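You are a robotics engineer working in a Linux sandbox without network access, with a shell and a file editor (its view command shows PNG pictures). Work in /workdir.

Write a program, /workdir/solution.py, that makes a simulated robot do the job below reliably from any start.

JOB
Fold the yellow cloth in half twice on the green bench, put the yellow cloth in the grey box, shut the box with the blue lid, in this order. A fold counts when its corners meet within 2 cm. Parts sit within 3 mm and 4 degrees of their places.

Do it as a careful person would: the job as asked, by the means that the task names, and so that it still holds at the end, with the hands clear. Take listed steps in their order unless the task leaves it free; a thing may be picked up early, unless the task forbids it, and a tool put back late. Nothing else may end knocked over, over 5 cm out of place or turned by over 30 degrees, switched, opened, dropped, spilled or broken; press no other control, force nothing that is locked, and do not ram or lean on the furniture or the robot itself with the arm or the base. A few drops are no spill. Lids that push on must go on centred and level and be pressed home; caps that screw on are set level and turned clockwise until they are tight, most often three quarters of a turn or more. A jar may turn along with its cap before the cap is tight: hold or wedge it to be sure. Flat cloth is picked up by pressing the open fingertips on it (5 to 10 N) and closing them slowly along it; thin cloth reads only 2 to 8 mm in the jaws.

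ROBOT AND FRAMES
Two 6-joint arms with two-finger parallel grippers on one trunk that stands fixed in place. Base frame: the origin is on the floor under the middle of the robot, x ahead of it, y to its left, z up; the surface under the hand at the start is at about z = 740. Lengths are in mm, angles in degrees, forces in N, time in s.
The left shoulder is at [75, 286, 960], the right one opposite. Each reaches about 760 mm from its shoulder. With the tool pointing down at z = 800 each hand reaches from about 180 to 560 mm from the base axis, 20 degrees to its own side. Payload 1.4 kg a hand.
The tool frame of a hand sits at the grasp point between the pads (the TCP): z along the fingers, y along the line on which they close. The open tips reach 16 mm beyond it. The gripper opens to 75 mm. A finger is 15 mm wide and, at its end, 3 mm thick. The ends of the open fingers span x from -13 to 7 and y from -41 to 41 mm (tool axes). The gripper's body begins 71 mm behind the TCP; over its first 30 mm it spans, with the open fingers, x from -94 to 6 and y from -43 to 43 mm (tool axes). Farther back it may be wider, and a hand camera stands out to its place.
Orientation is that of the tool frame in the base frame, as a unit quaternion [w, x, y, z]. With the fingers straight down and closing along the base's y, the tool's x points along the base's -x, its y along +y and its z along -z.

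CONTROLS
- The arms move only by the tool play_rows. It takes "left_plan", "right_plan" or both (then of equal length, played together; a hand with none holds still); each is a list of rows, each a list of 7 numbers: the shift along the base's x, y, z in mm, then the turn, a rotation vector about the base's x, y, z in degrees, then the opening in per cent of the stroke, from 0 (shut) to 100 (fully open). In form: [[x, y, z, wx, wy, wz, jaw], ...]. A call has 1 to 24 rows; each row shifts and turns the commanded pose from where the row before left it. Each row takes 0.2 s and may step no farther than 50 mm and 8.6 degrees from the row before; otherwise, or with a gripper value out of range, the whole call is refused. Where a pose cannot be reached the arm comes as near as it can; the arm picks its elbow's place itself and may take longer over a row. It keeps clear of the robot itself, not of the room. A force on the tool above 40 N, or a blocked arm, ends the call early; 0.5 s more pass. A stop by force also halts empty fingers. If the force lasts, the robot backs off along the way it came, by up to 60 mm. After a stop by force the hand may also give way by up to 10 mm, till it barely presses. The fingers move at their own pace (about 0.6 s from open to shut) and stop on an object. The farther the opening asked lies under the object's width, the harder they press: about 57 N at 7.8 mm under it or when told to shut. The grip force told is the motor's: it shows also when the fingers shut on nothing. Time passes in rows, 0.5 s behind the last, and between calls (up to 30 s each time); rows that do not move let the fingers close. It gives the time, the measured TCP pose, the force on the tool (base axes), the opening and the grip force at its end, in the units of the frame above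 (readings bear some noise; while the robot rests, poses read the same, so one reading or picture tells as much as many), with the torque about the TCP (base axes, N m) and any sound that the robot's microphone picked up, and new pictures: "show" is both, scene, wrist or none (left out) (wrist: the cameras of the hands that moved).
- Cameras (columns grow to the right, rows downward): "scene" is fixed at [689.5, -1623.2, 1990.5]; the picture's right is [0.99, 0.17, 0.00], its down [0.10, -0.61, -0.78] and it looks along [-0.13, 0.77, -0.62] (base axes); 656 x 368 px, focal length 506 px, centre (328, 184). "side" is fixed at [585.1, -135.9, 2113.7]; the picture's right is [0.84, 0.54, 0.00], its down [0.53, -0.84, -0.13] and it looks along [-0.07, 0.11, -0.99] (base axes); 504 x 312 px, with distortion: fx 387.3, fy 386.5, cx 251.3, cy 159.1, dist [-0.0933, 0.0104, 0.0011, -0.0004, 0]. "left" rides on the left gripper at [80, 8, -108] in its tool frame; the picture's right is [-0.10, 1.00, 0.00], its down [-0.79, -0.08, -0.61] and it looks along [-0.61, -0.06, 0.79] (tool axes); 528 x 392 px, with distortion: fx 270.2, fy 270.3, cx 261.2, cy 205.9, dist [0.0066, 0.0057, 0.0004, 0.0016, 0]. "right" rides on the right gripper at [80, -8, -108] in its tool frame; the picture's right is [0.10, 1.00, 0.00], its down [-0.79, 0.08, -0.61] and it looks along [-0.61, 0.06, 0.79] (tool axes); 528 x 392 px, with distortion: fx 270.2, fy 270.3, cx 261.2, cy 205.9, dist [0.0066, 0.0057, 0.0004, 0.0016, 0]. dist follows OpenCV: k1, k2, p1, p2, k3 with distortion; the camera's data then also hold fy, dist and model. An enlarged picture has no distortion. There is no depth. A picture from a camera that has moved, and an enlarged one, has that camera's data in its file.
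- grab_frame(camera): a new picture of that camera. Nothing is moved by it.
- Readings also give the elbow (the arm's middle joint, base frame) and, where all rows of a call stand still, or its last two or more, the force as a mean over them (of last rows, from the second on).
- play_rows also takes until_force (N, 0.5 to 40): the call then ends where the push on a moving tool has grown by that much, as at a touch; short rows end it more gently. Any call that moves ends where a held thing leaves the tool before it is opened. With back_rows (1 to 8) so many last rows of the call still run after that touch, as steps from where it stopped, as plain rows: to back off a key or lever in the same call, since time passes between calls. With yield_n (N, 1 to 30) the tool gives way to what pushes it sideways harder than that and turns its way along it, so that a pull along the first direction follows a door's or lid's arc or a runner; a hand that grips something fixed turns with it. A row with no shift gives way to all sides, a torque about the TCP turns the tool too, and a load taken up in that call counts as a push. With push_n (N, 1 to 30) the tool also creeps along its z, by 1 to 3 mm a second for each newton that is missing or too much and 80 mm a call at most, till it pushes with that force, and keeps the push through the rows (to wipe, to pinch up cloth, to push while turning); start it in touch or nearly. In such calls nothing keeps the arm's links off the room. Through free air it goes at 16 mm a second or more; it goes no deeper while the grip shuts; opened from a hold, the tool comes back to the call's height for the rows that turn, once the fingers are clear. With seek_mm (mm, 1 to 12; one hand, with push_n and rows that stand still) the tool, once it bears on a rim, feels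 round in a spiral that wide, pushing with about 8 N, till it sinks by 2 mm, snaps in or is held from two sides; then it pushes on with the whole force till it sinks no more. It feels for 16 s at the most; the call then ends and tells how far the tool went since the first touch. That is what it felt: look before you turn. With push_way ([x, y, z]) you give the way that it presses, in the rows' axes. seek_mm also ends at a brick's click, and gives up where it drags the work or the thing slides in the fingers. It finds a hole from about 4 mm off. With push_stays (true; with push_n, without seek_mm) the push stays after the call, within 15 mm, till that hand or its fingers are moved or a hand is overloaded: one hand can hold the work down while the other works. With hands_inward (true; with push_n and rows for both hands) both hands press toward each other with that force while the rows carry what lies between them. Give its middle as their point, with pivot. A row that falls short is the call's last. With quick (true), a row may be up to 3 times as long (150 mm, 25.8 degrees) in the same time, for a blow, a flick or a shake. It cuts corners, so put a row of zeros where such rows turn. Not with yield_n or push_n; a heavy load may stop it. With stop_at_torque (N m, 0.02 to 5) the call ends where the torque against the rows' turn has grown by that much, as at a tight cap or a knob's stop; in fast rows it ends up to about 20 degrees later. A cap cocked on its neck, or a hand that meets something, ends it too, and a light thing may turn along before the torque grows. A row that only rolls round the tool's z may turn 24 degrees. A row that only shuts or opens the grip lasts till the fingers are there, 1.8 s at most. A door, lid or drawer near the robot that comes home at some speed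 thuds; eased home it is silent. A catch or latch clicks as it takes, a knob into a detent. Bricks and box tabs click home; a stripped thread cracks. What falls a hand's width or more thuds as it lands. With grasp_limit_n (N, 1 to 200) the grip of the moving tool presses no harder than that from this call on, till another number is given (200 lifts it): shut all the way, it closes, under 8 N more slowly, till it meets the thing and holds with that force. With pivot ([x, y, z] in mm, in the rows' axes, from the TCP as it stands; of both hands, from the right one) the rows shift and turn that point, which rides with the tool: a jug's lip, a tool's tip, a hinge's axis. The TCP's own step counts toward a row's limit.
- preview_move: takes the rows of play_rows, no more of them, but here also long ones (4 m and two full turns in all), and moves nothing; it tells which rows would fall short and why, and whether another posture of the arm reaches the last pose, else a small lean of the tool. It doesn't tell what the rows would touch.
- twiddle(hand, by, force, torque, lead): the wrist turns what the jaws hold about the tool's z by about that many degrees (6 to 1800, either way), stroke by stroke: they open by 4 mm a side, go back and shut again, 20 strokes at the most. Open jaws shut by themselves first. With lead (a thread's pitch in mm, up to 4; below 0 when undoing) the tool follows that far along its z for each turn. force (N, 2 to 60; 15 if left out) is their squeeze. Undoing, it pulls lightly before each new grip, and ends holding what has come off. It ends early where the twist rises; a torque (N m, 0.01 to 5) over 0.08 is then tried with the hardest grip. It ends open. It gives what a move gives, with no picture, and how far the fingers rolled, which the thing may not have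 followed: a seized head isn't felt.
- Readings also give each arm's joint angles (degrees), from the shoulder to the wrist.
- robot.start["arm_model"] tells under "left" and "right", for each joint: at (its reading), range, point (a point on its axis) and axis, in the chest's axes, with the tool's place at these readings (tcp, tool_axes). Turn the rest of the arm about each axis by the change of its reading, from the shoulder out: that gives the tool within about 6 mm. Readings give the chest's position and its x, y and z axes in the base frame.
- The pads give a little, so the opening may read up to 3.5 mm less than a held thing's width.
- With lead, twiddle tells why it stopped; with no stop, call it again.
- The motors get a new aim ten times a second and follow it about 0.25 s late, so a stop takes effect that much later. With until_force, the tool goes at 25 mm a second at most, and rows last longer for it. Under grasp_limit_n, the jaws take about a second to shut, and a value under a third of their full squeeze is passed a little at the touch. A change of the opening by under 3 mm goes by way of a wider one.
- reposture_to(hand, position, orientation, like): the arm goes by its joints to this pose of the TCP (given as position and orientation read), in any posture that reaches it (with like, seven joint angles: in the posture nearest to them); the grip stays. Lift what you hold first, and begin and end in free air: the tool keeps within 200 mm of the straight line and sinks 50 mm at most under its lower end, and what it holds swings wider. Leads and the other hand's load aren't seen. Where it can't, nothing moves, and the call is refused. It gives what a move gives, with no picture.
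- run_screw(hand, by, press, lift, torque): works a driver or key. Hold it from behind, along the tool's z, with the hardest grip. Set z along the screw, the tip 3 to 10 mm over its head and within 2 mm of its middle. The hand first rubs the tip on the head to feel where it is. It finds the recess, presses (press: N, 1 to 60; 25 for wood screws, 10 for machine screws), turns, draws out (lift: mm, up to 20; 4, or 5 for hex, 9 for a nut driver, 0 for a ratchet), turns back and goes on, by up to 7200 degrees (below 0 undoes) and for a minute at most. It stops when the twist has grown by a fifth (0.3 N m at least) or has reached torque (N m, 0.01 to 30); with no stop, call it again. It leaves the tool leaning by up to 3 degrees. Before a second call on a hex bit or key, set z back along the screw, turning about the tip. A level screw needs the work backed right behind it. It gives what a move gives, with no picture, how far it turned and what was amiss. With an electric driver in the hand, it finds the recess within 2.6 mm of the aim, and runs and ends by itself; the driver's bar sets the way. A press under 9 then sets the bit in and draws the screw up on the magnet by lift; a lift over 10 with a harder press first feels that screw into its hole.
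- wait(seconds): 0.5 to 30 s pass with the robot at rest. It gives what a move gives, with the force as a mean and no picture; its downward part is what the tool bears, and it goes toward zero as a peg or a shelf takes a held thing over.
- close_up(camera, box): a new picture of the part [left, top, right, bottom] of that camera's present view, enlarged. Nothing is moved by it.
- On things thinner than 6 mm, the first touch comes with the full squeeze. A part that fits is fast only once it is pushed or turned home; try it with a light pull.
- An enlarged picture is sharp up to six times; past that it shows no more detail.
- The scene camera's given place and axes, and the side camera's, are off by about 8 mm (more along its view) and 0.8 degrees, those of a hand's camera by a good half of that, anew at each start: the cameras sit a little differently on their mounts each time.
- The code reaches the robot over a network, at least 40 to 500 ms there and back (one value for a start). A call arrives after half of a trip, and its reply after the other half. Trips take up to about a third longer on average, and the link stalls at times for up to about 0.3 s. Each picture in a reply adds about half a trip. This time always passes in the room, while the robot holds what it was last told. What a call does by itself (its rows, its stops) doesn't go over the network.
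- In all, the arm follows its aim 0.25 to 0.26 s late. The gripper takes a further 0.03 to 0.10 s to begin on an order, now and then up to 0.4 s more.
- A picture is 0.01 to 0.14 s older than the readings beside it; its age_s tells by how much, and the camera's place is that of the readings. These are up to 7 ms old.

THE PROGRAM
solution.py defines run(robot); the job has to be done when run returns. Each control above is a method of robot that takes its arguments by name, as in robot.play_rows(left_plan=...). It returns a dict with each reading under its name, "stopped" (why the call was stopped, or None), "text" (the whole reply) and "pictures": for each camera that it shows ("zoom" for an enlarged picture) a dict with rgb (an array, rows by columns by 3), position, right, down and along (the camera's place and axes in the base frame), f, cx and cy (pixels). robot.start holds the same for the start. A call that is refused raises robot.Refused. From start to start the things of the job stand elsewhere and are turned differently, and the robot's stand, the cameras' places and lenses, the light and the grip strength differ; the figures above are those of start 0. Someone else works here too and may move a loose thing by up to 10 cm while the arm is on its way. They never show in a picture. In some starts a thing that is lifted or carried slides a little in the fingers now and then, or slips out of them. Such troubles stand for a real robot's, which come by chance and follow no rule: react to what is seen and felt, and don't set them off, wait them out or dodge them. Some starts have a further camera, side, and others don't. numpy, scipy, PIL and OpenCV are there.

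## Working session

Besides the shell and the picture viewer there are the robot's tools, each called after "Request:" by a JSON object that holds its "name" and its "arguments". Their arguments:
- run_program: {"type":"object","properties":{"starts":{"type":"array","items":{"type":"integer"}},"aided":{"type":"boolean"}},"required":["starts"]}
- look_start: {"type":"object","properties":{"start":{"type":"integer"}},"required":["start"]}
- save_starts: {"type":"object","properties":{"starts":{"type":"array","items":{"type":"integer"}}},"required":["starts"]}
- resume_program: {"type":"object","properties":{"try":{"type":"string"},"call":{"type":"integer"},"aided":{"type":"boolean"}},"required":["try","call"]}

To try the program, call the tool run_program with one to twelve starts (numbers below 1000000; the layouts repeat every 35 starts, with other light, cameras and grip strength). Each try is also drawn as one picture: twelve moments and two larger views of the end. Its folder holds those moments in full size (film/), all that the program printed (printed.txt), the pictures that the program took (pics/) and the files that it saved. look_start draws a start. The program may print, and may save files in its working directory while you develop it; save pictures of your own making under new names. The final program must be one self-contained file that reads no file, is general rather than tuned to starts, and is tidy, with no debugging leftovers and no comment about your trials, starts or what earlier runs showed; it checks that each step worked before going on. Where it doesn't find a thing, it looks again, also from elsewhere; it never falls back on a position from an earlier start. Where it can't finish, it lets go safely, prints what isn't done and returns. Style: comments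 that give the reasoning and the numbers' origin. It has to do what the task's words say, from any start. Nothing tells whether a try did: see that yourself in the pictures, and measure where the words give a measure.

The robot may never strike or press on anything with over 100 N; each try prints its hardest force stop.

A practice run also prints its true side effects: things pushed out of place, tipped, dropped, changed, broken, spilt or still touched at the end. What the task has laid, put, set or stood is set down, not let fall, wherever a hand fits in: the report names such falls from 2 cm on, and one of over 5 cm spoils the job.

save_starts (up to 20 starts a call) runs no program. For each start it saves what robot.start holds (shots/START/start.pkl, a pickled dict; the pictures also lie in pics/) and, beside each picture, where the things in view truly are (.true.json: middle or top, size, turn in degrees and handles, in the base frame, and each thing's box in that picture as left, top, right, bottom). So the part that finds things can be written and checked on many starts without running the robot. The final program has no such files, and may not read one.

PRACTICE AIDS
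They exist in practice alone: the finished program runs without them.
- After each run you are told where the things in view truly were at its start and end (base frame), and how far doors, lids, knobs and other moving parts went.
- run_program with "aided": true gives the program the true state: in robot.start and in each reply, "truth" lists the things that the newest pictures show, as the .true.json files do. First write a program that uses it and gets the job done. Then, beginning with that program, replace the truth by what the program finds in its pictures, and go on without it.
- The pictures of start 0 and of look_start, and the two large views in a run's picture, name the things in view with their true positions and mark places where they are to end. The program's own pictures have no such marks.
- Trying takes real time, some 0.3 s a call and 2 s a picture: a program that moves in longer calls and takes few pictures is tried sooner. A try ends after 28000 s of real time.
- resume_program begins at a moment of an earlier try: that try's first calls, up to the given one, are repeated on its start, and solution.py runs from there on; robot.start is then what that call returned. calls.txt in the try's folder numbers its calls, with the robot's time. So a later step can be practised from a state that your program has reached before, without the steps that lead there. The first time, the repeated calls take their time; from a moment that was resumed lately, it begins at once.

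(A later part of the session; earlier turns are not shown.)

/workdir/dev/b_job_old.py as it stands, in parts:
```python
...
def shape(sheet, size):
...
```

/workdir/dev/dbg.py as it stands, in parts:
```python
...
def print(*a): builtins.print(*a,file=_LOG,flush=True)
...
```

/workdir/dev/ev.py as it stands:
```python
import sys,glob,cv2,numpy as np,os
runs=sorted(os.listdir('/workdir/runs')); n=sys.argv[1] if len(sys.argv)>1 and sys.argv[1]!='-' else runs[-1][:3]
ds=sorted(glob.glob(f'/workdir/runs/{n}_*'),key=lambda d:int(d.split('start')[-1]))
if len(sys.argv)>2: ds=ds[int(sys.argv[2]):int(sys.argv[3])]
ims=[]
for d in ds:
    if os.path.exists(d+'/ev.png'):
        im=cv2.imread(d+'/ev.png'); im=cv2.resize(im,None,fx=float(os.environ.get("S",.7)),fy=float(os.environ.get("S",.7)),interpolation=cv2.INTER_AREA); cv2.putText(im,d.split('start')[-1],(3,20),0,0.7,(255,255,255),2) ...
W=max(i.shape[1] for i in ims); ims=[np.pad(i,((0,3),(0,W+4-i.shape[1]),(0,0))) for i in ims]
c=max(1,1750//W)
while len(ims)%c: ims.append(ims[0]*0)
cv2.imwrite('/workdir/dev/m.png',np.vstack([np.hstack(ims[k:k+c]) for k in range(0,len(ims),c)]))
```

View /workdir/dev/m98.png

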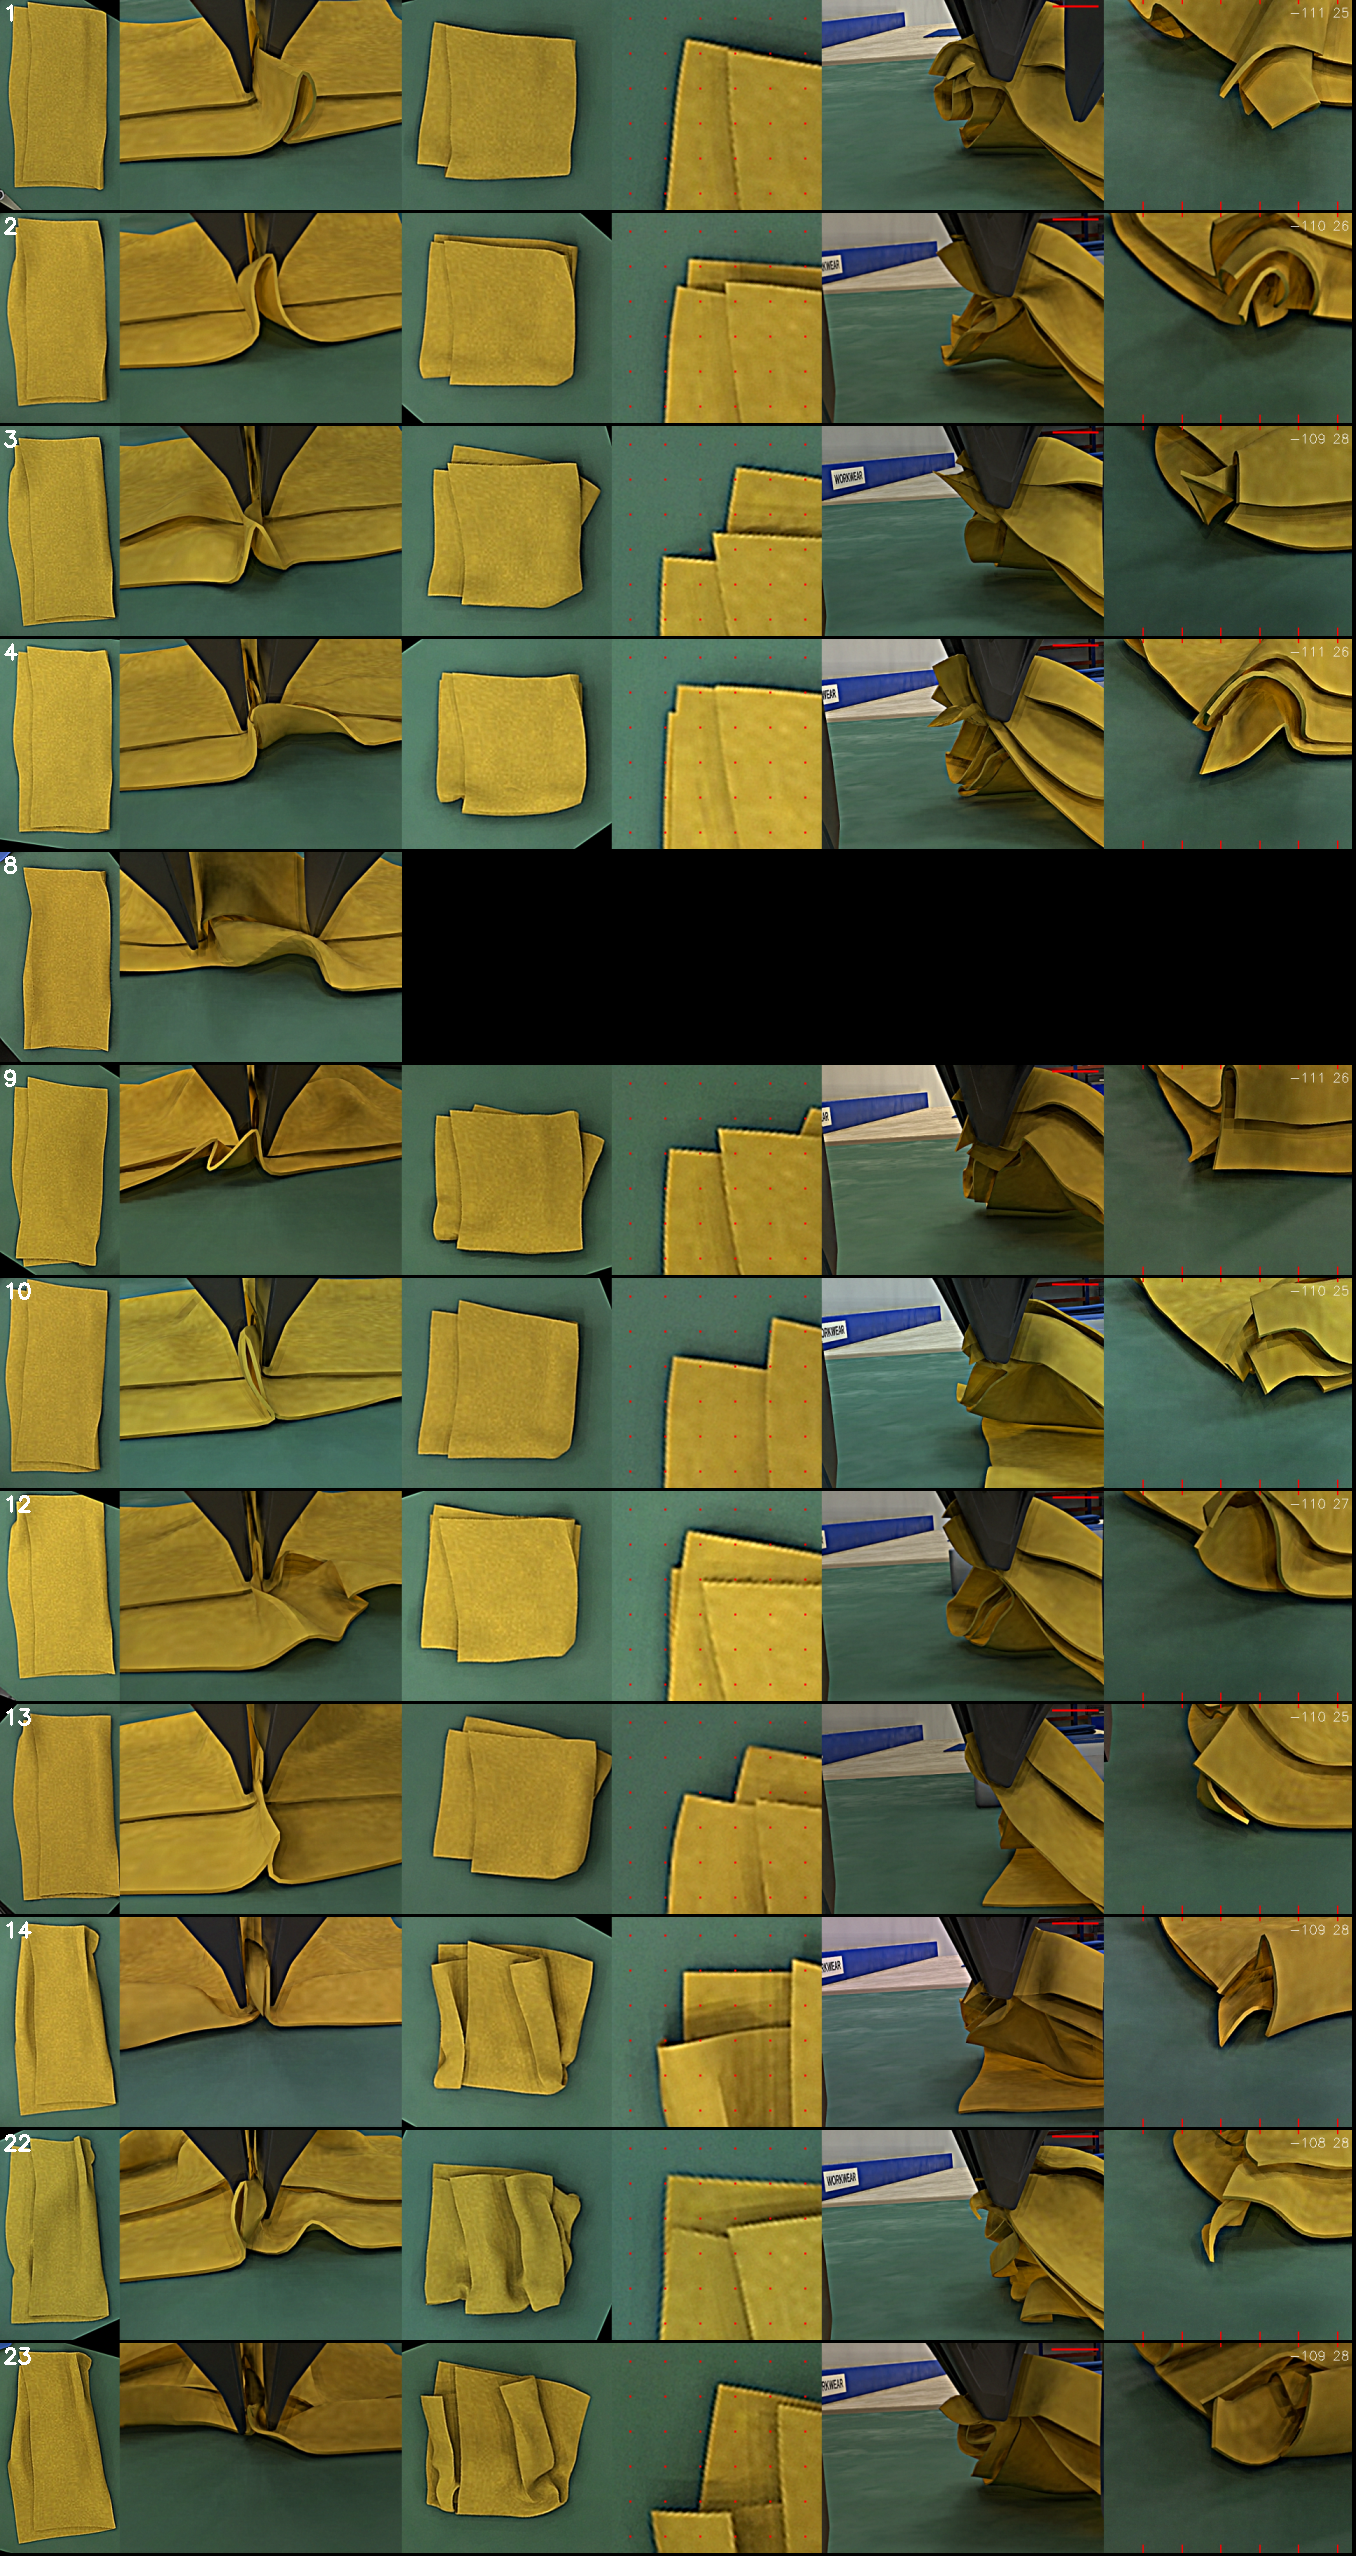

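```bash
cd /workdir && for n in 073 074 075 076 077 078 079 080 081 082 084 085 086 087 088 089 093 094; do d=$(ls -d runs/${n}_* | head -1); echo "$n $(grep -h '^VAR=' $d/solution.py | cut -c1-260) :: $(python3 -c "import cv2;i=cv2.imread('$d/ev.png');print(None if i is None else i.shape)")"; done
```

```text
073 VAR={n:dict(pin=i%2,dl=(20,27,34)[i//2%3],tl=(15,38)[i//6]) for i,n in enumerate([0,1,2,3,4,5,7,8,9,10,12,13])} :: (300, 806, 3)
074 VAR={} :: (300, 1612, 3)
075 VAR={n:dict(sw=(9,15)[i%2],swf=(2,5)[i//2%2],oi=4) for i,n in enumerate([0,1,2,3,4,5,7,8,9,10,12,13])} :: (300, 1612, 3)
076 VAR={0:dict(),1:dict(),2:dict(s=12),3:dict(s=12),4:dict(o_r=56),5:dict(o_r=56),7:dict(o_r=56,s=12),8:dict(o_r=56,s=12),9:dict(o_r=75),10:dict(o_r=75),11:dict(o_r=75,s=12),12:dict(o_r=75,s=12)} :: (300, 2418, 3)
077 VAR={n:dict(o_r=75,slope=3) for n in (1,3,5,8,10,12)} :: (300, 1975, 3)
078 VAR={**{n:dict(o_l=66) for n in (1,3,5,8)},**{n:dict(diag=0,h=35) for n in (2,7,10,12)}} :: (300, 1975, 3)
079 VAR={**{n:dict(h=40) for n in (1,3,5,8)},**{n:dict(o_l=45,h=40,slope=-8) for n in (2,7,10,12)}} :: (300, 1975, 3)
080 VAR={'all':dict(relays=[dict(diag=15),dict(diag=-35),dict(slope=14),dict(slope=-14),dict(toes2=(12,12)),dict(toes2=(-12,-12)),dict(twist=10),dict(twist=-10),dict()])} :: (300, 766, 3)
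081 VAR={**{n:dict(skew=4.5) for n in (0,2,7,10)},**{n:dict(skew=8,si=9) for n in (1,4,9,12)},**{n:dict(ptoes=(10,10),si=10,i=15) for n in (3,8,13,14)}} :: (300, 806, 3)
082 VAR={**{k:dict(skew=2) for k in (0,2,4,8,10,13)},**{k:dict(skew=0,along=0) for k in (1,3,7,9,12,14)}} :: (300, 806, 3)
084 VAR={**{k:dict(m=-1) for k in (0,1,2,3,7,8,10,12)},**{k:dict(diag=55) for k in (4,9,13,14)}} :: (300, 1872, 3)
085 VAR={**{k:dict(m=-1) for k in (0,2,3,10,12,14)},**{k:dict(m=1) for k in (4,9,13,15,22,23)}} :: (300, 806, 3)
086 VAR={**{k:dict(ex=8,i=5) for k in (0,1,2)},**{k:dict(ex=12,i=6) for k in (3,4,7)},**{k:dict(ex=12,i=8) for k in (8,9,10)},**{k:dict(ex=16,i=8) for k in (12,13,14)}} :: (300, 1809, 3)
087 VAR={**{k:dict(gd=34,axis=45) for k in (1,2,3)},**{k:dict(gd=42,axis=45) for k in (4,8,9)},**{k:dict(gd=32,axis=35) for k in (10,12,13)},**{k:dict(gd=40,axis=35) for k in (14,22,23)}} :: (300, 2061, 3)
088 VAR={**{k:dict(axis=25,extra=0,bias=1) for k in (1,2,3)},**{k:dict(axis=25,extra=9,bias=1) for k in (4,8,9)},**{k:dict(axis=10,extra=0,least=22,bias=1,roll=2) for k in (10,12,13)},**{k:dict(axis=35,extra=0,bias=.8) for k in (14,22,23)}} :: (300, 2416, 3)
089 VAR={**{k:dict(w0=46) for k in (1,2,3,4)},**{k:dict(w0=46,shove=28,tforce=6,side=5) for k in (8,9,10,12)},**{k:dict(w0=64,shove=28,troll=3) for k in (13,14,22,23)}} :: (300, 2416, 3)
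093 VAR={} :: (300, 553, 3)
094 VAR={'all':dict(i=10),2:dict(i=8),12:dict(i=8),22:dict(i=8),3:dict(i=8),13:dict(i=13),14:dict(i=13),23:dict(i=13),4:dict(i=13)} :: (300, 553, 3)
```

View /workdir/dev/m89.png

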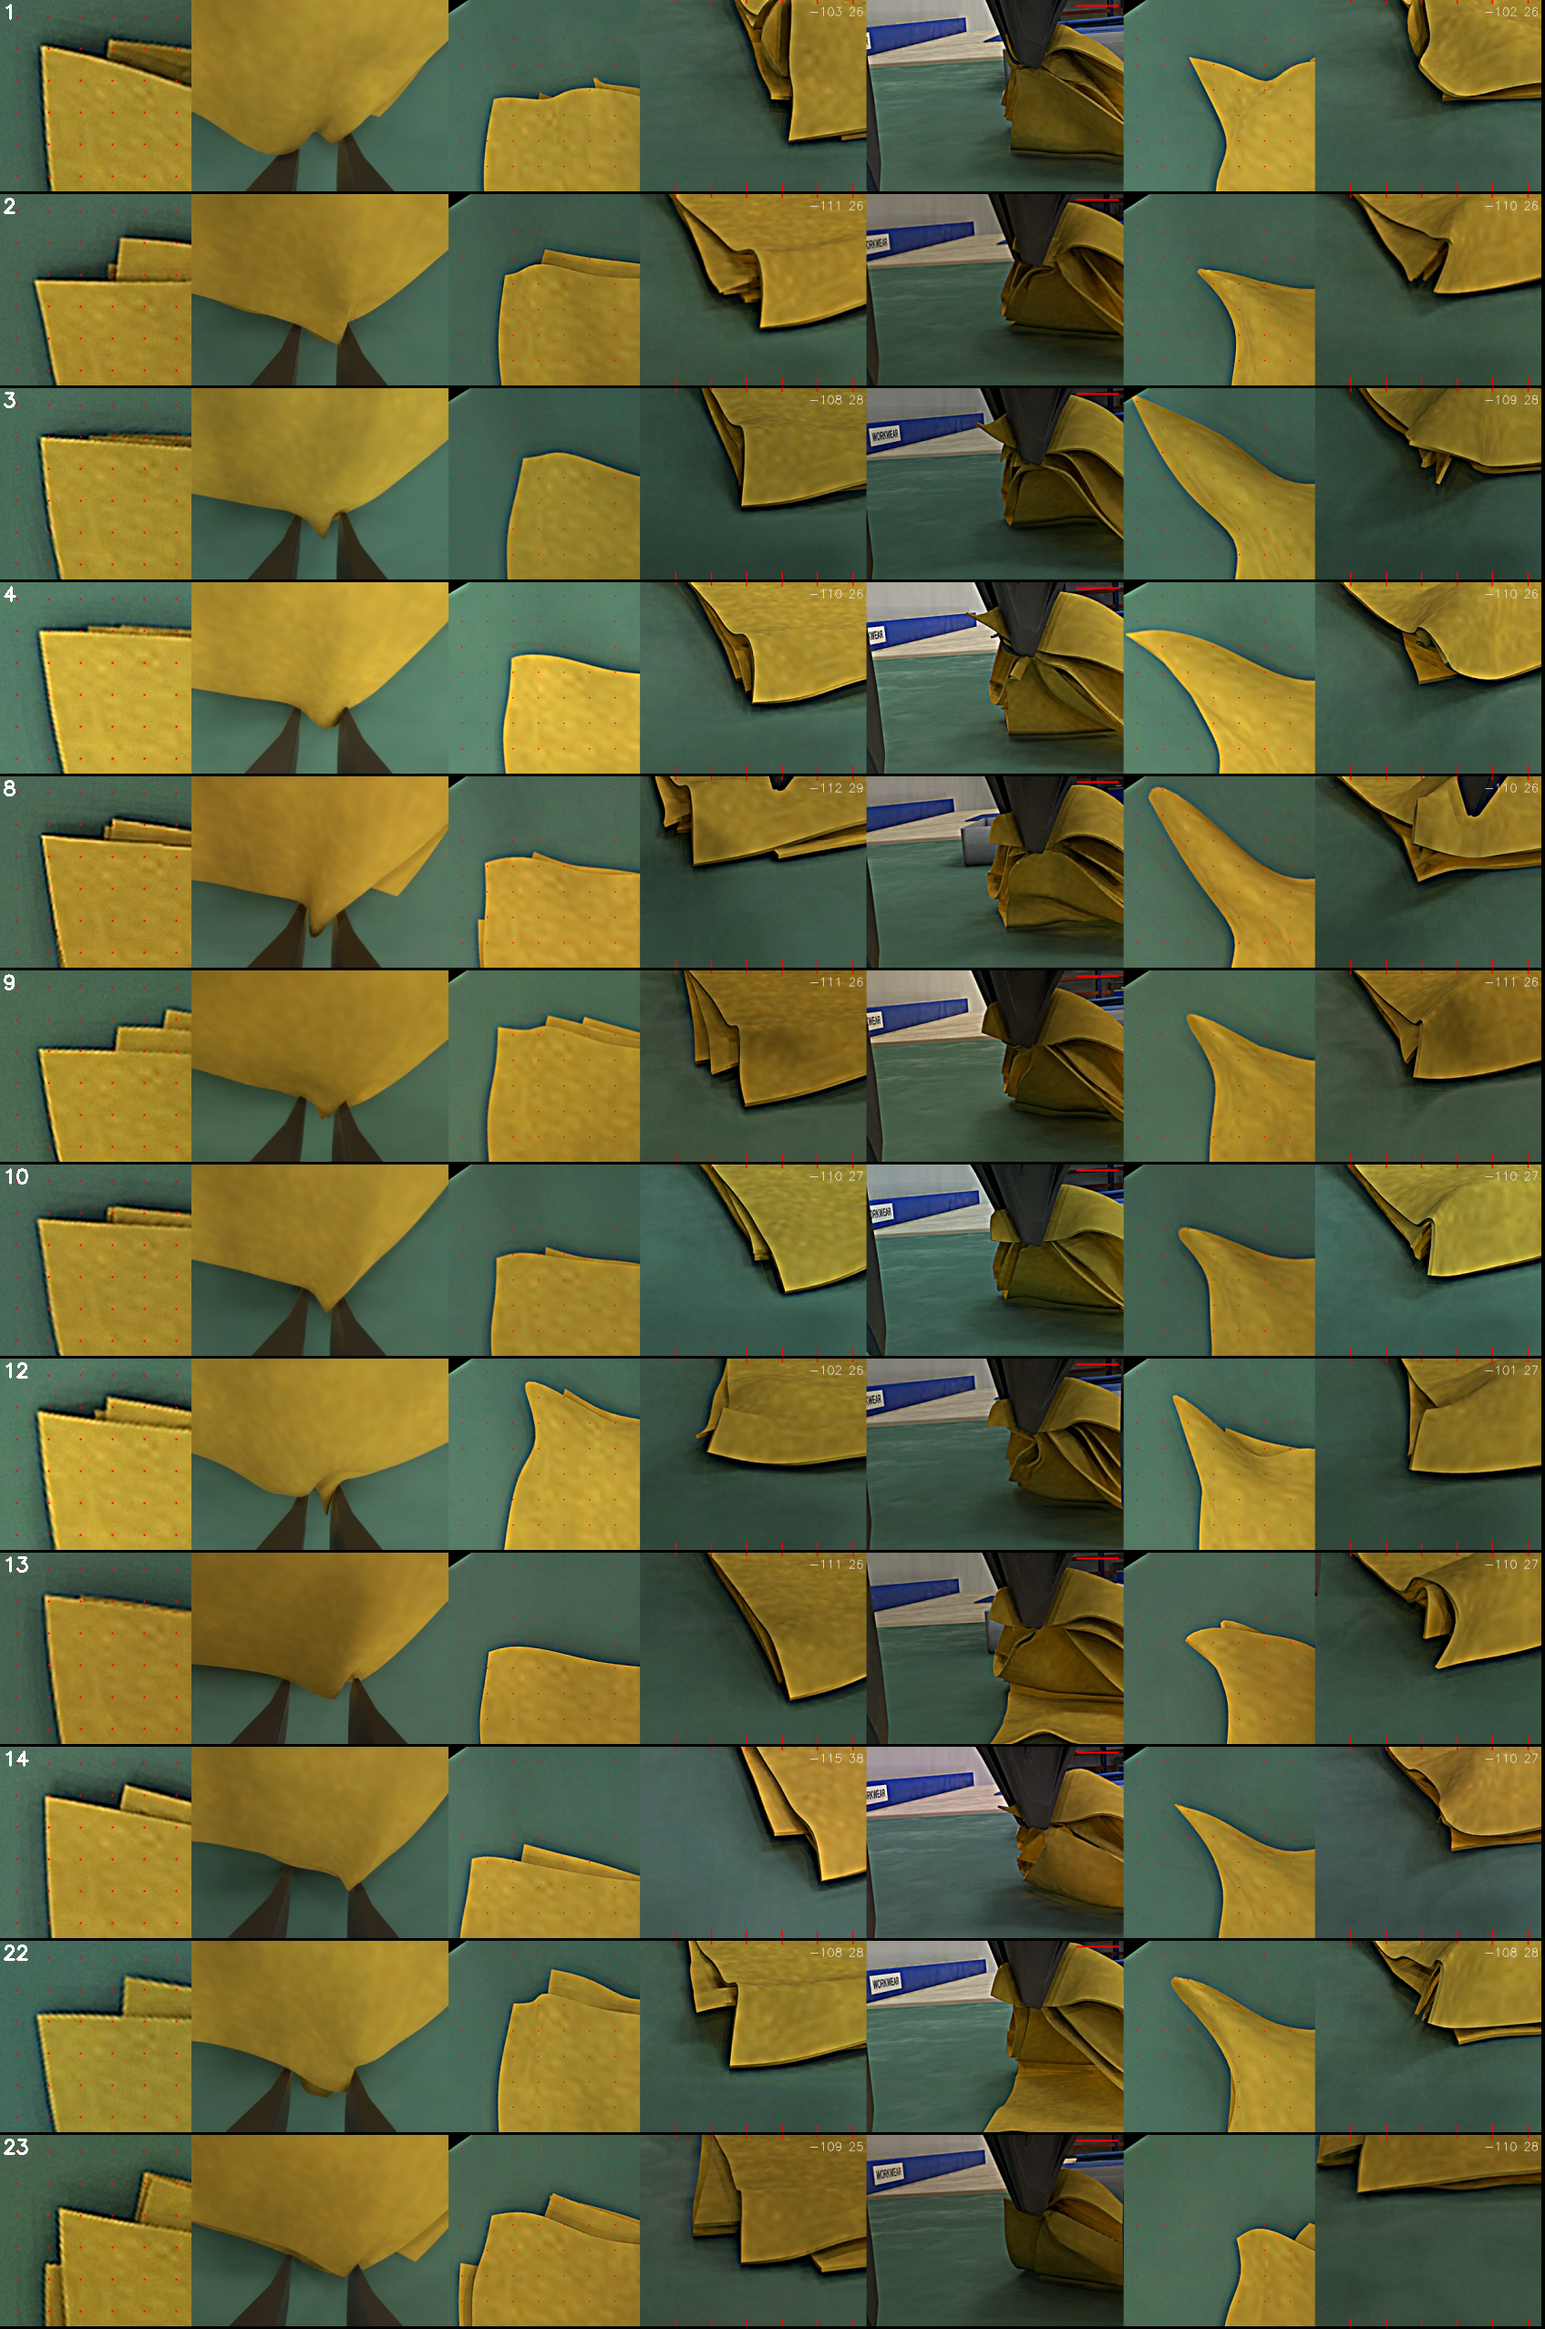

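```bash
cd /workdir && diff dev/src_089/c_cloth.py dev/src_090/c_cloth.py | head -80; cat dev/e40.py; python3 dev/boxes.py 2>/dev/null | head -40
```

```text
69c69
<     way, across, drop, drag = heading(angle), heading(angle + 90), (rig.size - 38) / 2, P["drag1"]
---
>     way, across, drop, drag = -heading(angle), heading(angle + 90), (rig.size - 38) / 2, P["drag1"]
74c74
<         poses = pair(rig, end - back * way + high * UP + aside * across, angle, span, (10, 10), -lean)
---
>         poses = pair(rig, end - back * way + high * UP + aside * across, angle, span, (10, 10), lean)
81,82c81,82
<     for angle in P["m"] * np.array([-40, -45, -50]):
<         way, across = heading(angle), heading(angle + 90)
---
>     for angle in (-40, -45, -50):
>         way, across = -heading(angle), heading(angle + 90)
88c88
<                 grips = pair(rig, site + UP, angle + 90 * P["m"], size / 2 - 15, (P["near"], P["far"])[::P["m"]])
---
>                 grips = pair(rig, site + UP, angle + 90, size / 2 - 15, (P["near"], P["far"]))
99c99
<         path = [eased(poses) for poses in path + [shifted(path[-1], 30 * heading(angle) - 10 * UP)]]
---
>         path = [eased(poses) for poses in path + [shifted(path[-1], -30 * heading(angle) - 10 * UP)]]
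151c151,152
<     way, jaws = heading(final), [5, 10, 16, 24, 30]
---
>     path = relays1(rig, site, final, span, path)  #D
>     way, jaws = -heading(final), [5, 10, 16, 24, 30]
164c165
<         poses = pair(rig, end + [back, P["m"] * aside, high], P["twist"] * (high > 50), span - P["slack"], (24, 24), lean)
---
>         poses = pair(rig, end + [back, aside, high], P["twist"] * (high > 50), span - P["slack"], (26, 26), lean)
183,186c184,187
< def strip_ends(rig, strip):
<     """The middles of the strip's open edge (left hand) and of its spine (right hand), and the way between them."""
<     near = strip.facing(heading(135 * P["m"]))
<     out = unit(strip.normals[near] - strip.normals[near - 2])
---
> def strip_ends(strip):
>     """The middles of the strip's spine (left hand) and of its open edge (right hand), and the way to the left."""
>     near = strip.facing(heading(135))
>     across = unit(strip.normals[near] - strip.normals[near - 2])
188c189
<     return {arm: centre + out * ((strip.on_edge(k % 4) - centre) @ out) for arm, k in zip(rig.arms[::P["m"]], (near, near + 2))}, out
---
>     return [centre + across * ((strip.on_edge(k % 4) - centre) @ across) for k in (near, near + 2)], across
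191,195c192,195
< def strip_grips(rig, ends, insets, high, tilts=(30, 12)):
<     edge, spine = ends.values()
<     out, m = unit(edge - spine), P["m"]
<     a, b = edge - insets[0] * out, spine + insets[1] * out
<     return eased(pair(rig, (a + b) / 2 + high * UP + P["along"] * np.cross(m * out, UP), bearing(m * out) - 90 + m * P["skew"], (a - b) @ out, tilts[::m]))
---
> def strip_grips(rig, ends, insets, high, tilts=None):
>     across = unit(ends[0] - ends[1])
>     a, b = ends[0] - insets[0] * across, ends[1] + insets[1] * across
>     return eased(pair(rig, (a + b) / 2 + high * UP + P["along"] * np.cross(across, UP), bearing(across) - 90 + P["skew"], (a - b) @ across, tilts or (P["near"], P["far"])))
198,200c198,200
< def pinch_strip(rig, ends, out):
<     left, right = ends
<     near = strip_grips(rig, ends, (-6, -4), 26)
---
> def pinch_strip(rig, ends, across):
>     left, right = rig.arms
>     near = strip_grips(rig, ends, (-4, -6), 26)
203,204c203,205
<     for arm, inward in zip(ends, (-out, out)):
<         shift = edge_shift(rig.look(arm), ends[arm], inward, 40, 1)
---
>     for k, arm in enumerate(rig.arms):
>         inward = -arm.side * across
>         shift = edge_shift(rig.look(arm), ends[k], inward, 40, 1)
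208,210c209,210
<         ends[arm] = ends[arm] + shift * inward
<     insets = P["i"], P["si"]
<     grips = strip_grips(rig, ends, insets, 1)
---
>         ends[k] = ends[k] + shift * inward
>     grips = strip_grips(rig, ends, (P["si"], P["i"]), 1)
213,221c213,214
<     rig.press({left: grips[left]}, P["f"])
def run(robot):
    rig=Rig(robot); setup(rig); L,R=rig.arms
    rig.travel({a:rig.home(a) for a in rig.arms},36)
    y=P['y']
    def ok(poses):
        if not all(a.reaches(*p,4.) for a,p in poses.items()): return '.'
        st=[raised(poses,60),poses]; plans={}
        for arm in rig.arms:
            tr=[arm.command]+[arm.order(*p[arm]) for p in st]
            plans[arm.name+'_plan']=[[*(b[0]-a[0]).tolist(),*turn_vector(b[1]@a[1].T).tolist(),48.] for a,b in zip(tr,tr[1:])]
        t=robot.preview_move(**plans)['text']
        return '#' if 'fall short' not in t else 'b' if 'body' in t else 'x'
    for x in (410,440,470,500):
        for yaw in (-10,0,8,16,24):
            c=np.array([x+8.,y,741]); row=''
            tf=next((t for t in range(15,49,3) if L.reaches(*in_line(rig,c+8*UP+6*AHEAD,yaw,279,(t,t))[L],4.)),None)
            if tf is not None:
                for tn in (-10,0,10,20,30,40): row+=ok(in_line(rig,c,yaw,279,(tf,tn)))
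            note('MAP',x,y,yaw,tf,row)
0 [400, -320] [392, 344] [379, -26] | 1 [450, -370] [436, 246] [479, -72] | 2 [400, -370] [412, 326] [447, -26]
3 [400, -320] [432, 356] [392, 21] | 4 [400, -320] [519, 420] [375, 2] | 5 [500, -320] [489, 315] [485, -31]
6 [500, -420] [626, 242] [558, -131] | 7 [500, -370] [479, 251] [515, -38] | 8 [500, -370] [570, 317] [514, -42]
9 [400, -320] [459, 301] [396, -46] | 10 [400, -370] [454, 301] [380, -56] | 11 [400, -420] [377, 327] [448, -67]
12 [450, -320] [472, 371] [458, -19] | 13 [450, -320] [504, 355] [426, -17] | 14 [400, -370] [440, 389] [416, -40]
15 [450, -320] [448, 346] [434, -15] | 16 [400, -420] [404, 256] [424, -136] | 17 [550, -370] [532, 323] [499, -89]
18 [500, -370] [544, 221] [547, -85] | 19 [500, -370] [498, 382] [464, -10] | 20 [400, -320] [538, 372] [449, 33]
21 [450, -320] [443, 329] [493, -42] | 22 [400, -370] [371, 266] [412, -37] | 23 [400, -370] [507, 324] [369, -37]
24 [450, -320] [629, 313] [454, -19] | 25 [450, -320] [407, 409] [417, -14] | 26 [500, -420] [509, 220] [469, -140]
27 [550, -270] [559, 362] [583, 47] | 28 [550, -270] [567, 370] [524, 39] | 29 [400, -370] [516, 322] [447, -70]
30 [450, -320] [411, 296] [489, -28] | 31 [450, -320] [512, 299] [427, -10] | 32 [450, -420] [513, 307] [478, -69]
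33 [450, -320] [527, 418] [400, 29] | 34 [500, -370] [583, 277] [455, -25] | {'yellow cloth': {'name': 'yellow cloth', 'centre': [455.0, -25.0, 741.0], 'corners': [[585.0, -190.0, 741.0], [617.0, 110.0, 741.0], [315.0, 147.0, 742.0], [284.0, -153.0, 741.0]], 'top_z': 742.0, 'box': [317, 142, 407, 223]}, 'green bench': {'name': 'green bench', 'top': [649.0, -50.0, 740.0], 'size': [1180.0, 718.0], 'yaw': -90.0}, 'box': {'name': 'box', 'top': [500.0, -370.0, 744.0], 'size': [194.0, 194.0], 'yaw': -90.0}, 'blue lid': {'name': 'blue lid', 'centre': [583.0, 277.0, 758.0], 'size': [204.0, 204.0, 35.0], 'yaw': 46.0, 'tilt': 0, 'foot_top_z': [740.0, 775.0], 'box': [281, 215, 366, 297]}, 'grey box': {'name': 'grey box', 'centre': [500.0, -370.0, 762.0], 'size': [200.0, 200.0, 45.0], 'yaw': -90.0, 'tilt': 0, 'foot_top_z': [740.0, 785.0], 'box': [329, 83, 379, 128]}}
```

```bash
cd /workdir && for n in 084 085 090; do echo "== $n"; for d in $(ls -dv runs/${n}_*); do echo "${d##*start}: $(grep -E 'VAR|TROUBLE|^extents|strip site|packet site|STOPPED' $d/log.txt | sed -E 's/\.0\b//g; s/array//g' | cut -c1-70 | tr '\n' '|' | cut -c1-260)"; done; done; S=.62 python3 dev/ev.py 085 0 12; cp dev/m.png dev/m85.png;  S=.62 X=520 python3 dev/ev.py 084 0 12; cp dev/m.png dev/m84.png; python3 -c "
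import cv2,numpy as np
a=cv2.imread('dev/m85.png');b=cv2.imread('dev/m84.png');W=max(a.shape[1],b.shape[1])
cv2.imwrite('dev/m.png',np.vstack([np.pad(i,((0,8),(0,W-i.shape[1]),(0,0))) for i in (a,b)]))"
```

```text
== 084
0: VAR {'m': -1}|strip site 12.24 [430.    0.  739.3] 45|packet site [410.   20.1 739.3] [-30.  10.   0.]|extents [119, 118] 3.9 3.3|
1: VAR {'m': -1}|TROUBLE fold there is no room to lay the cloth|
2: VAR {'m': -1}|strip site 12 [430.   10.  740.6] 45|packet site [440.  -20.  740.6] [ 0. 10.  0.]|extents [132, 128] 43.3 2.6|TROUBLE fold the fingers did not get both layers|
3: VAR {'m': -1}|strip site 12 [430.   10.  740.3] 45|packet site [440.   13.7 740.3] [0. 0. 0.]|extents [116, 114] 4.5 3.3|
4: VAR {'diag': 55}|strip site 7.24 [400.  30. 740.] -45|packet site [470.   59.6 740. ] [30. 50.  0.]|extents [113, 115] 6.4 3.2|
7: VAR {'m': -1}|strip site 52.65 [440.  -40.  739.1] 50|packet site [450.  -30.  739.1] [-10.   0.   0.]|extents [116, 112] 5.2 3.1|
8: VAR {'m': -1}|strip site 15 [450. -20. 741.] 45|packet site [460. -30. 741.] [0. 0. 0.]|extents [117, 114] 3.8 3.3|
9: VAR {'diag': 55}|strip site 11.6 [410.  -10.  739.9] -45|packet site [420.   15.9 739.9] [-20.  10.   0.]|extents [119, 113] 3.4 4.6|
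10: VAR {'m': -1}|strip site 12.24 [430.    0.  739.7] 45|packet site [440.  -30.  739.7] [0. 0. 0.]|extents [128, 117] 3.8 3.1|
12: VAR {'m': -1}|strip site 12 [430.   10.  740.7] 45|packet site [468.   -0.3 740.7] [ 20. -10.   0.]|extents [115, 113] 3.9 3.1|
13: VAR {'diag': 55}|strip site 5 [410.   10.  740.4] -45|packet site [418.   -8.1 740.4] [-30. -10.   0.]|extents [123, 116] 6.5 3.3|
14: VAR {'diag': 55}|strip site 6.41 [400.  20. 740.] -45|packet site [430.   0. 740.] [-10.  30.   0.]|extents [121, 114] 6.5 3.1|
== 085
0: VAR {'m': -1}|strip site 12.24 [430.    0.  739.2] 45|packet site [420.   30.  739.2] [-20.  20.   0.]|extents [131, 107] 7.1 3|
2: VAR {'m': -1}|strip site 12 [430.   10.  740.6] 45|packet site [440.  -20.  740.6] [ 0. 10.  0.]|extents [120, 115] 3.4 3|
3: VAR {'m': -1}|strip site 12 [430.   10.  740.3] 45|packet site [440.   13.8 740.3] [0. 0. 0.]|extents [119, 104] 5.9 4.8|
4: VAR {'m': 1}|strip site 6.41 [400.  20. 740.] -45|packet site [470.   49.6 740. ] [30. 40.  0.]|extents [119, 112] 6.5 8.4|
9: VAR {'m': 1}|strip site 11.6 [410. -10. 740.] -45|packet site [430.   15.8 740. ] [-10.  10.   0.]|extents [120, 125] 4.4 6.5|
10: VAR {'m': -1}|strip site 12.24 [430.    0.  739.8] 45|packet site [440.  -30.  739.8] [0. 0. 0.]|extents [128, 105] 5.5 3.6|
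12: VAR {'m': -1}|strip site 12 [430.   10.  740.5] 45|packet site [458.   -4.1 740.5] [ 10. -10.   0.]|extents [131, 104] 4.4 4.7|STOPPED 105.8 ["left hand short: row 1 (row 1: the arm can't take that|TROUBLE fold the fingers did not get both layers|
13: VAR {'m': 1}|strip site 5 [410.   10.  740.3] -45|packet site [418.   -8.1 740.3] [-30. -10.   0.]|STOPPED 98.1 ['stopped in row 12 (left hand): the held thing left the |extents [122, 109] 3.8 3.1|
14: VAR {'m': -1}|strip site 12.83 [430.  -10.  739.9] 45|packet site [440.  -30.  739.9] [0. 0. 0.]|extents [126, 106] 4.9 4.3|
15: VAR {'m': 1}|strip site 8.33 [410.   10.  739.8] -40|packet site [418.   20.  739.8] [-30.  10.   0.]|STOPPED 101.7 ['stopped in row 12 (right hand): the held thing left th|extents [132, 120] 3.2 3|STOPPED 121.4 ['stopped in row 1 (right hand): the force on th
22: VAR {'m': 1}|strip site 10.5 [410.  -20.  739.6] -45|packet site [440.  -30.  739.6] [0. 0. 0.]|extents [120, 122] 3.9 3.2|
23: VAR {'m': 1}|strip site 6 [400.  10. 740.] -45|packet site [440. -30. 740.] [0. 0. 0.]|extents [123, 112] 3.6 2.9|
== 090
1: VAR {'i': 16}|strip site 22 [410.  -60.  739.2] -45|packet site [448.  -10.  739.2] [ 0. 20.  0.]|extents [119, 116] 2.8 2.5|TROUBLE fold the fingers did not get both layers|
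2: VAR {'i': 16}|strip site 9.74 [390.   20.  740.7] -45|STOPPED 107.5 ['left hand short: row 2 (row 2: the arm would meet the |packet site [440.  -30.  740.7] [0. 0. 0.]|extents [124] 2.5 3.1|
3: VAR {'i': 16}|strip site 10.33 [390.   30.  740.3] -45|STOPPED 127.5 ['left hand short: row 2 (row 2: the arm would meet the |packet site [420.   13.8 740.3] [-20.   0.   0.]|STOPPED 155.1 ['stopped in row 3 (left hand): the held thing left the |STOPPED 158.9 
4: VAR {'i': 16}|strip site 11 [400.   10.  739.8] -45|packet site [410.   49.8 739.8] [-30.  40.   0.]|extents [117, 116] 3.4 3.2|
8: VAR {'i': 23}|strip site 19 [450.  10. 741.] -40|packet site [460.  -14.3 741. ] [0. 0. 0.]|STOPPED 137.5 ['stopped in row 9 (left hand): the held thing left the |STOPPED 139.1 ['stopped in row 3 (left hand): the held thing left the |extents [145] 0 2.2|STOPPE
9: VAR {'i': 23}|strip site 14.5 [410. -10. 740.] -45|packet site [440.    5.8 740. ] [0. 0. 0.]|extents [119, 117] 3.1 3.3|
10: VAR {'i': 23}|strip site 12.24 [390.    0.  739.6] -45|STOPPED 137 ['left hand short: row 2 (row 2: the arm would meet the ot|STOPPED 141.7 ['right hand short: row 1 (row 1: the arm would meet the|STOPPED 144.3 ['left hand short: row 4 (row 4: joint 6 at its e
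12: VAR {'i': 23}|strip site 12 [410.   30.  740.5] -45|packet site [458.    9.8 740.5] [10.  0.  0.]|STOPPED 135.5 ['stopped in row 5 (left hand): the held thing left the |extents [122, 134] 3 2.3|TROUBLE fold the fingers did not get both layers|
13: VAR {'i': 30, 'near': 34}|strip site 10 [410.   10.  740.4] -45|packet site [438.   -8.2 740.4] [-10. -10.   0.]|extents [120] 3.2 3|
14: VAR {'i': 30, 'near': 34}|strip site 11 [400.   10.  739.7] -45|packet site [430.  -20.  739.7] [-10.  10.   0.]|STOPPED 137.4 ['stopped in row 2 (left hand): the held thing left the |extents [112] 4.4 7.1|STOPPED 181 ['right hand short: row 9 (row 9: joint 4 
22: VAR {'i': 30, 'near': 34}|strip site 14.74 [420.  -10.  739.9] -45|packet site [440.  -30.  739.9] [0. 0. 0.]|STOPPED 150.7 ['stopped in row 4 (left hand): the held thing left the |STOPPED 152.3 ['stopped in row 3 (left hand): the held thing left the |extents 
23: VAR {'i': 30, 'near': 34}|strip site 9.74 [390.   20.  739.8] -45|STOPPED 144.6 ['left hand short: row 2 (row 2: the arm would meet the |packet site [450.  -50.  739.8] [ 10. -20.   0.]|STOPPED 177 ['stopped in row 7 (left hand): the held thing left the to|ext
```

View /workdir/dev/m.png

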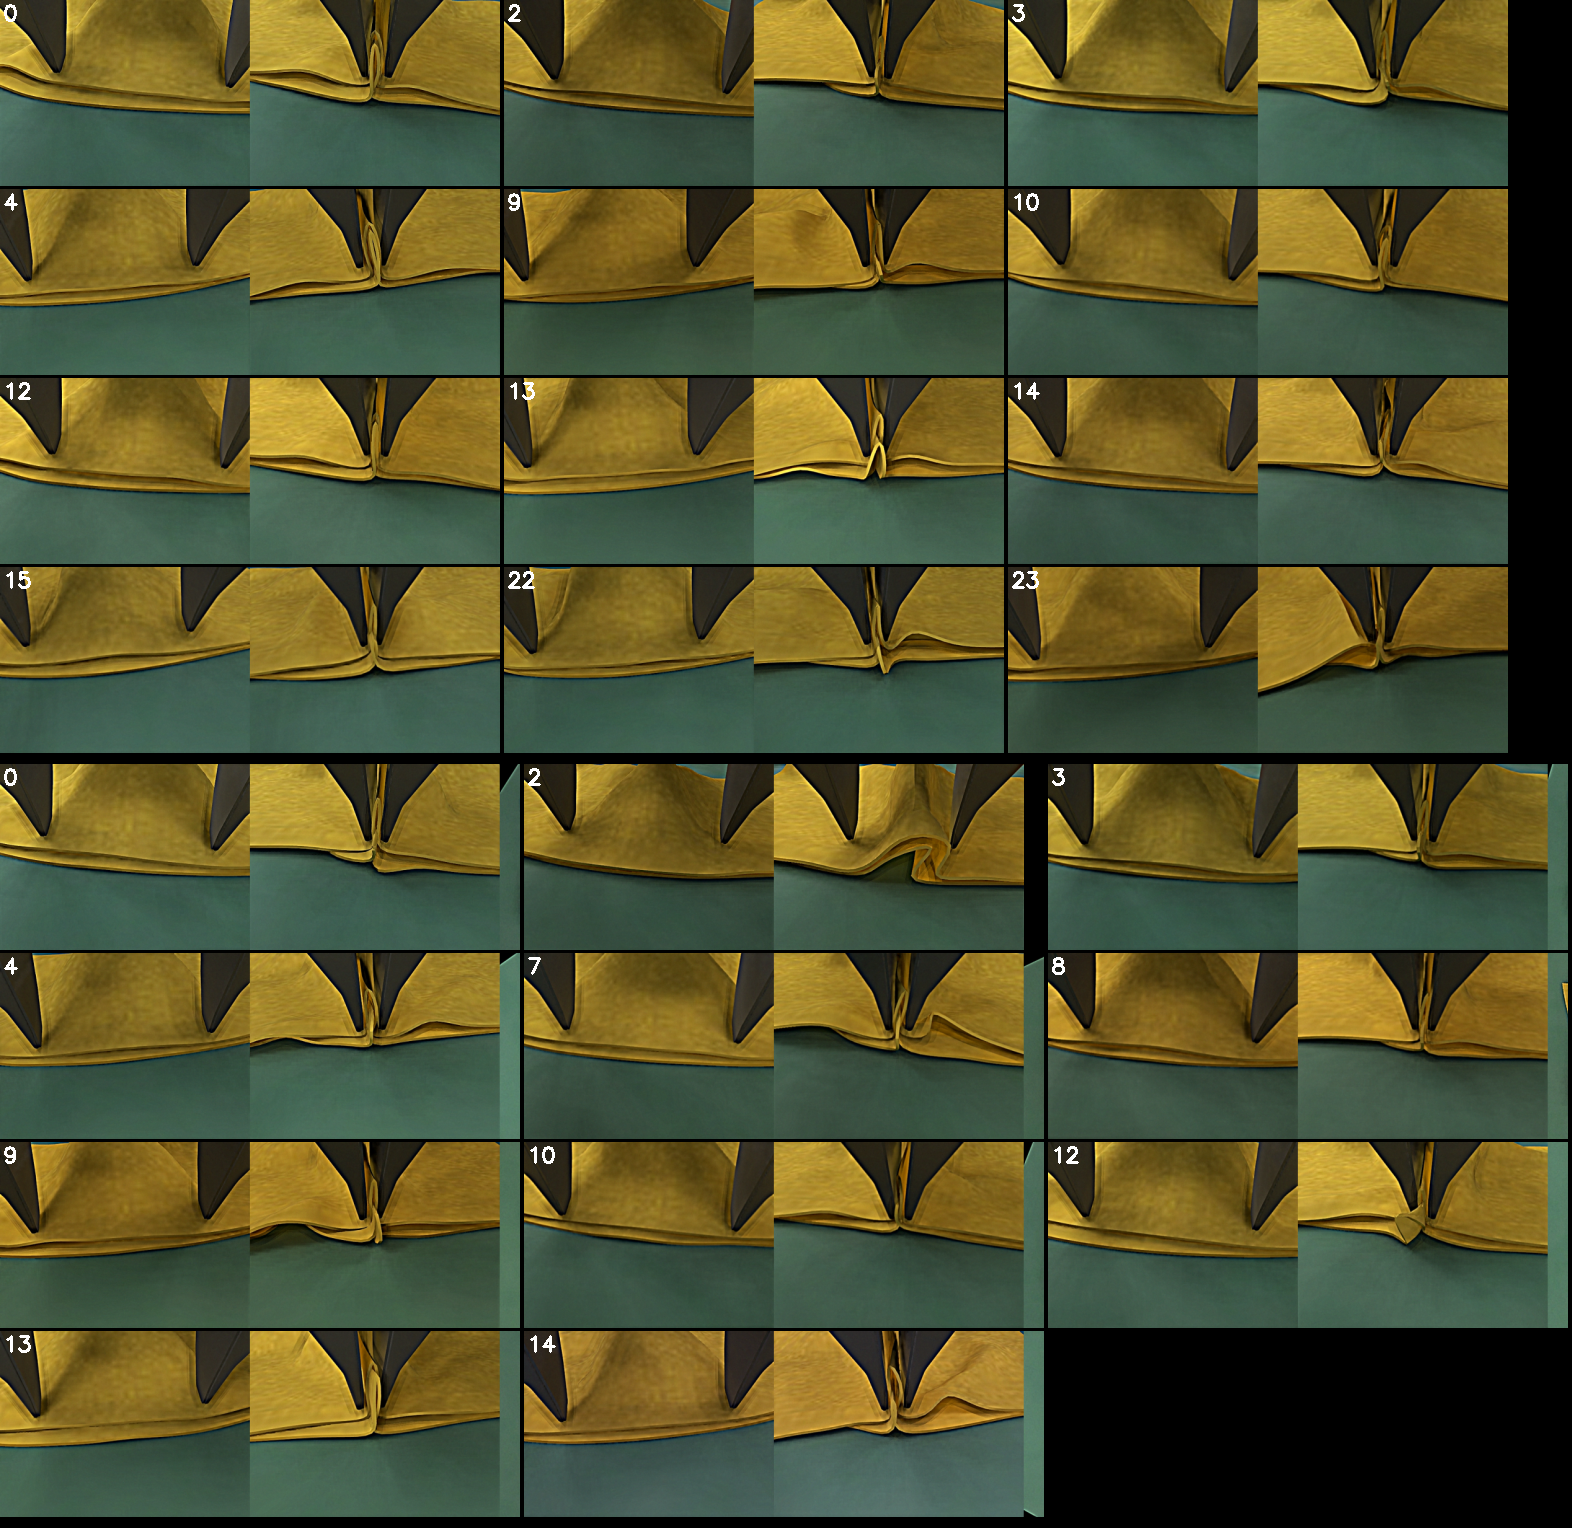

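```bash
cd /workdir && python3 -c "
import cv2,numpy as np,glob
ims=[]
for d in sorted(glob.glob('runs/084_*'),key=lambda d:int(d.split('start')[-1])):
    i=cv2.imread(d+'/ev.png')
    if i is None or i.shape[1]<1400: continue
    i=cv2.resize(i[:,806:1406],None,fx=.65,fy=.65,interpolation=cv2.INTER_AREA); cv2.putText(i,d.split('start')[-1],(3,20),0,.7,(255,255,255),2); ims.append(i)
while len(ims)%4: ims.append(ims[0]*0)
cv2.imwrite('dev/m.png',np.vstack([np.hstack(ims[k:k+4]) for k in range(0,len(ims),4)]))"; diff dev/src_089/c_cloth.py src/c_cloth.py | grep '^<' | cut -c1-200
```

```text
< def jaw_steps(opening):
<     return list(np.linspace(opening, 0, 2 + int(opening / 6))[1:]) + [0, 0]
<     way, across, drop, drag = heading(angle), heading(angle + 90), (rig.size - 38) / 2, P["drag1"]
<     for angle in P["m"] * np.array([-40, -45, -50]):
<                 grips = pair(rig, site + UP, angle + 90 * P["m"], size / 2 - 15, (P["near"], P["far"])[::P["m"]])
<     rig.hold(rig.arms, jaw_steps(opening))
<     for arm in rig.arms:
<         arm.trim = np.zeros(6)
<     drop, drag = (rig.size - P["open2"]) / 2, P["drag"]
<         poses = pair(rig, end + [back, P["m"] * aside, high], P["twist"] * (high > 50), span - P["slack"], (24, 24), lean)
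<     near = strip.facing(heading(135 * P["m"]))
<     return {arm: centre + out * ((strip.on_edge(k % 4) - centre) @ out) for arm, k in zip(rig.arms[::P["m"]], (near, near + 2))}, out
<     out, m = unit(edge - spine), P["m"]
<     return eased(pair(rig, (a + b) / 2 + high * UP + P["along"] * np.cross(m * out, UP), bearing(m * out) - 90 + m * P["skew"], (a - b) @ out, tilts[::m]))
<     rig.hold([right], jaw_steps(STROKE))
<     right.trim = np.zeros(6)
<     rig.hold([left], jaw_steps(STROKE))
<     left.trim = np.zeros(6)
<     flaps = [length for length in reaches_from(rig, left, -30 * out, np.cross(P["m"] * out, UP)) if length is not None]
<     if not (2.6 < left.width < 14 and 2.1 < right.width < 14 and max(flaps, default=0) < rig.size / 2 - 21):
<     middle, angle, span = (a + b) / 2, bearing(P["m"] * out) - 90, np.linalg.norm(a - b)
<     carry(rig, [pair(rig, middle + high * UP, angle, span, tilts) for high, tilts in ((30, (30, 22)[::P["m"]]), (60, (24, 24)), (100, (24, 24)), (top, (24, 24)))], 70)
<     carry(rig, [pair(rig, start + t * (over - start) + 25 * math.sin(math.pi * t) ** 0.5 * UP, (1 - t) * angle, span, (24, 24), t * 22)
<     path = relays(rig, site, span, path)  #D
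<     k = int(np.argmax((packet.corners - packet.middle) @ heading(45 * P["m"])))[ WARN:0@0.031] global loadsave.cpp:275 findDecoder imread_('runs/084_start1/ev.png'): can't open/read file: check file path/integrity
```

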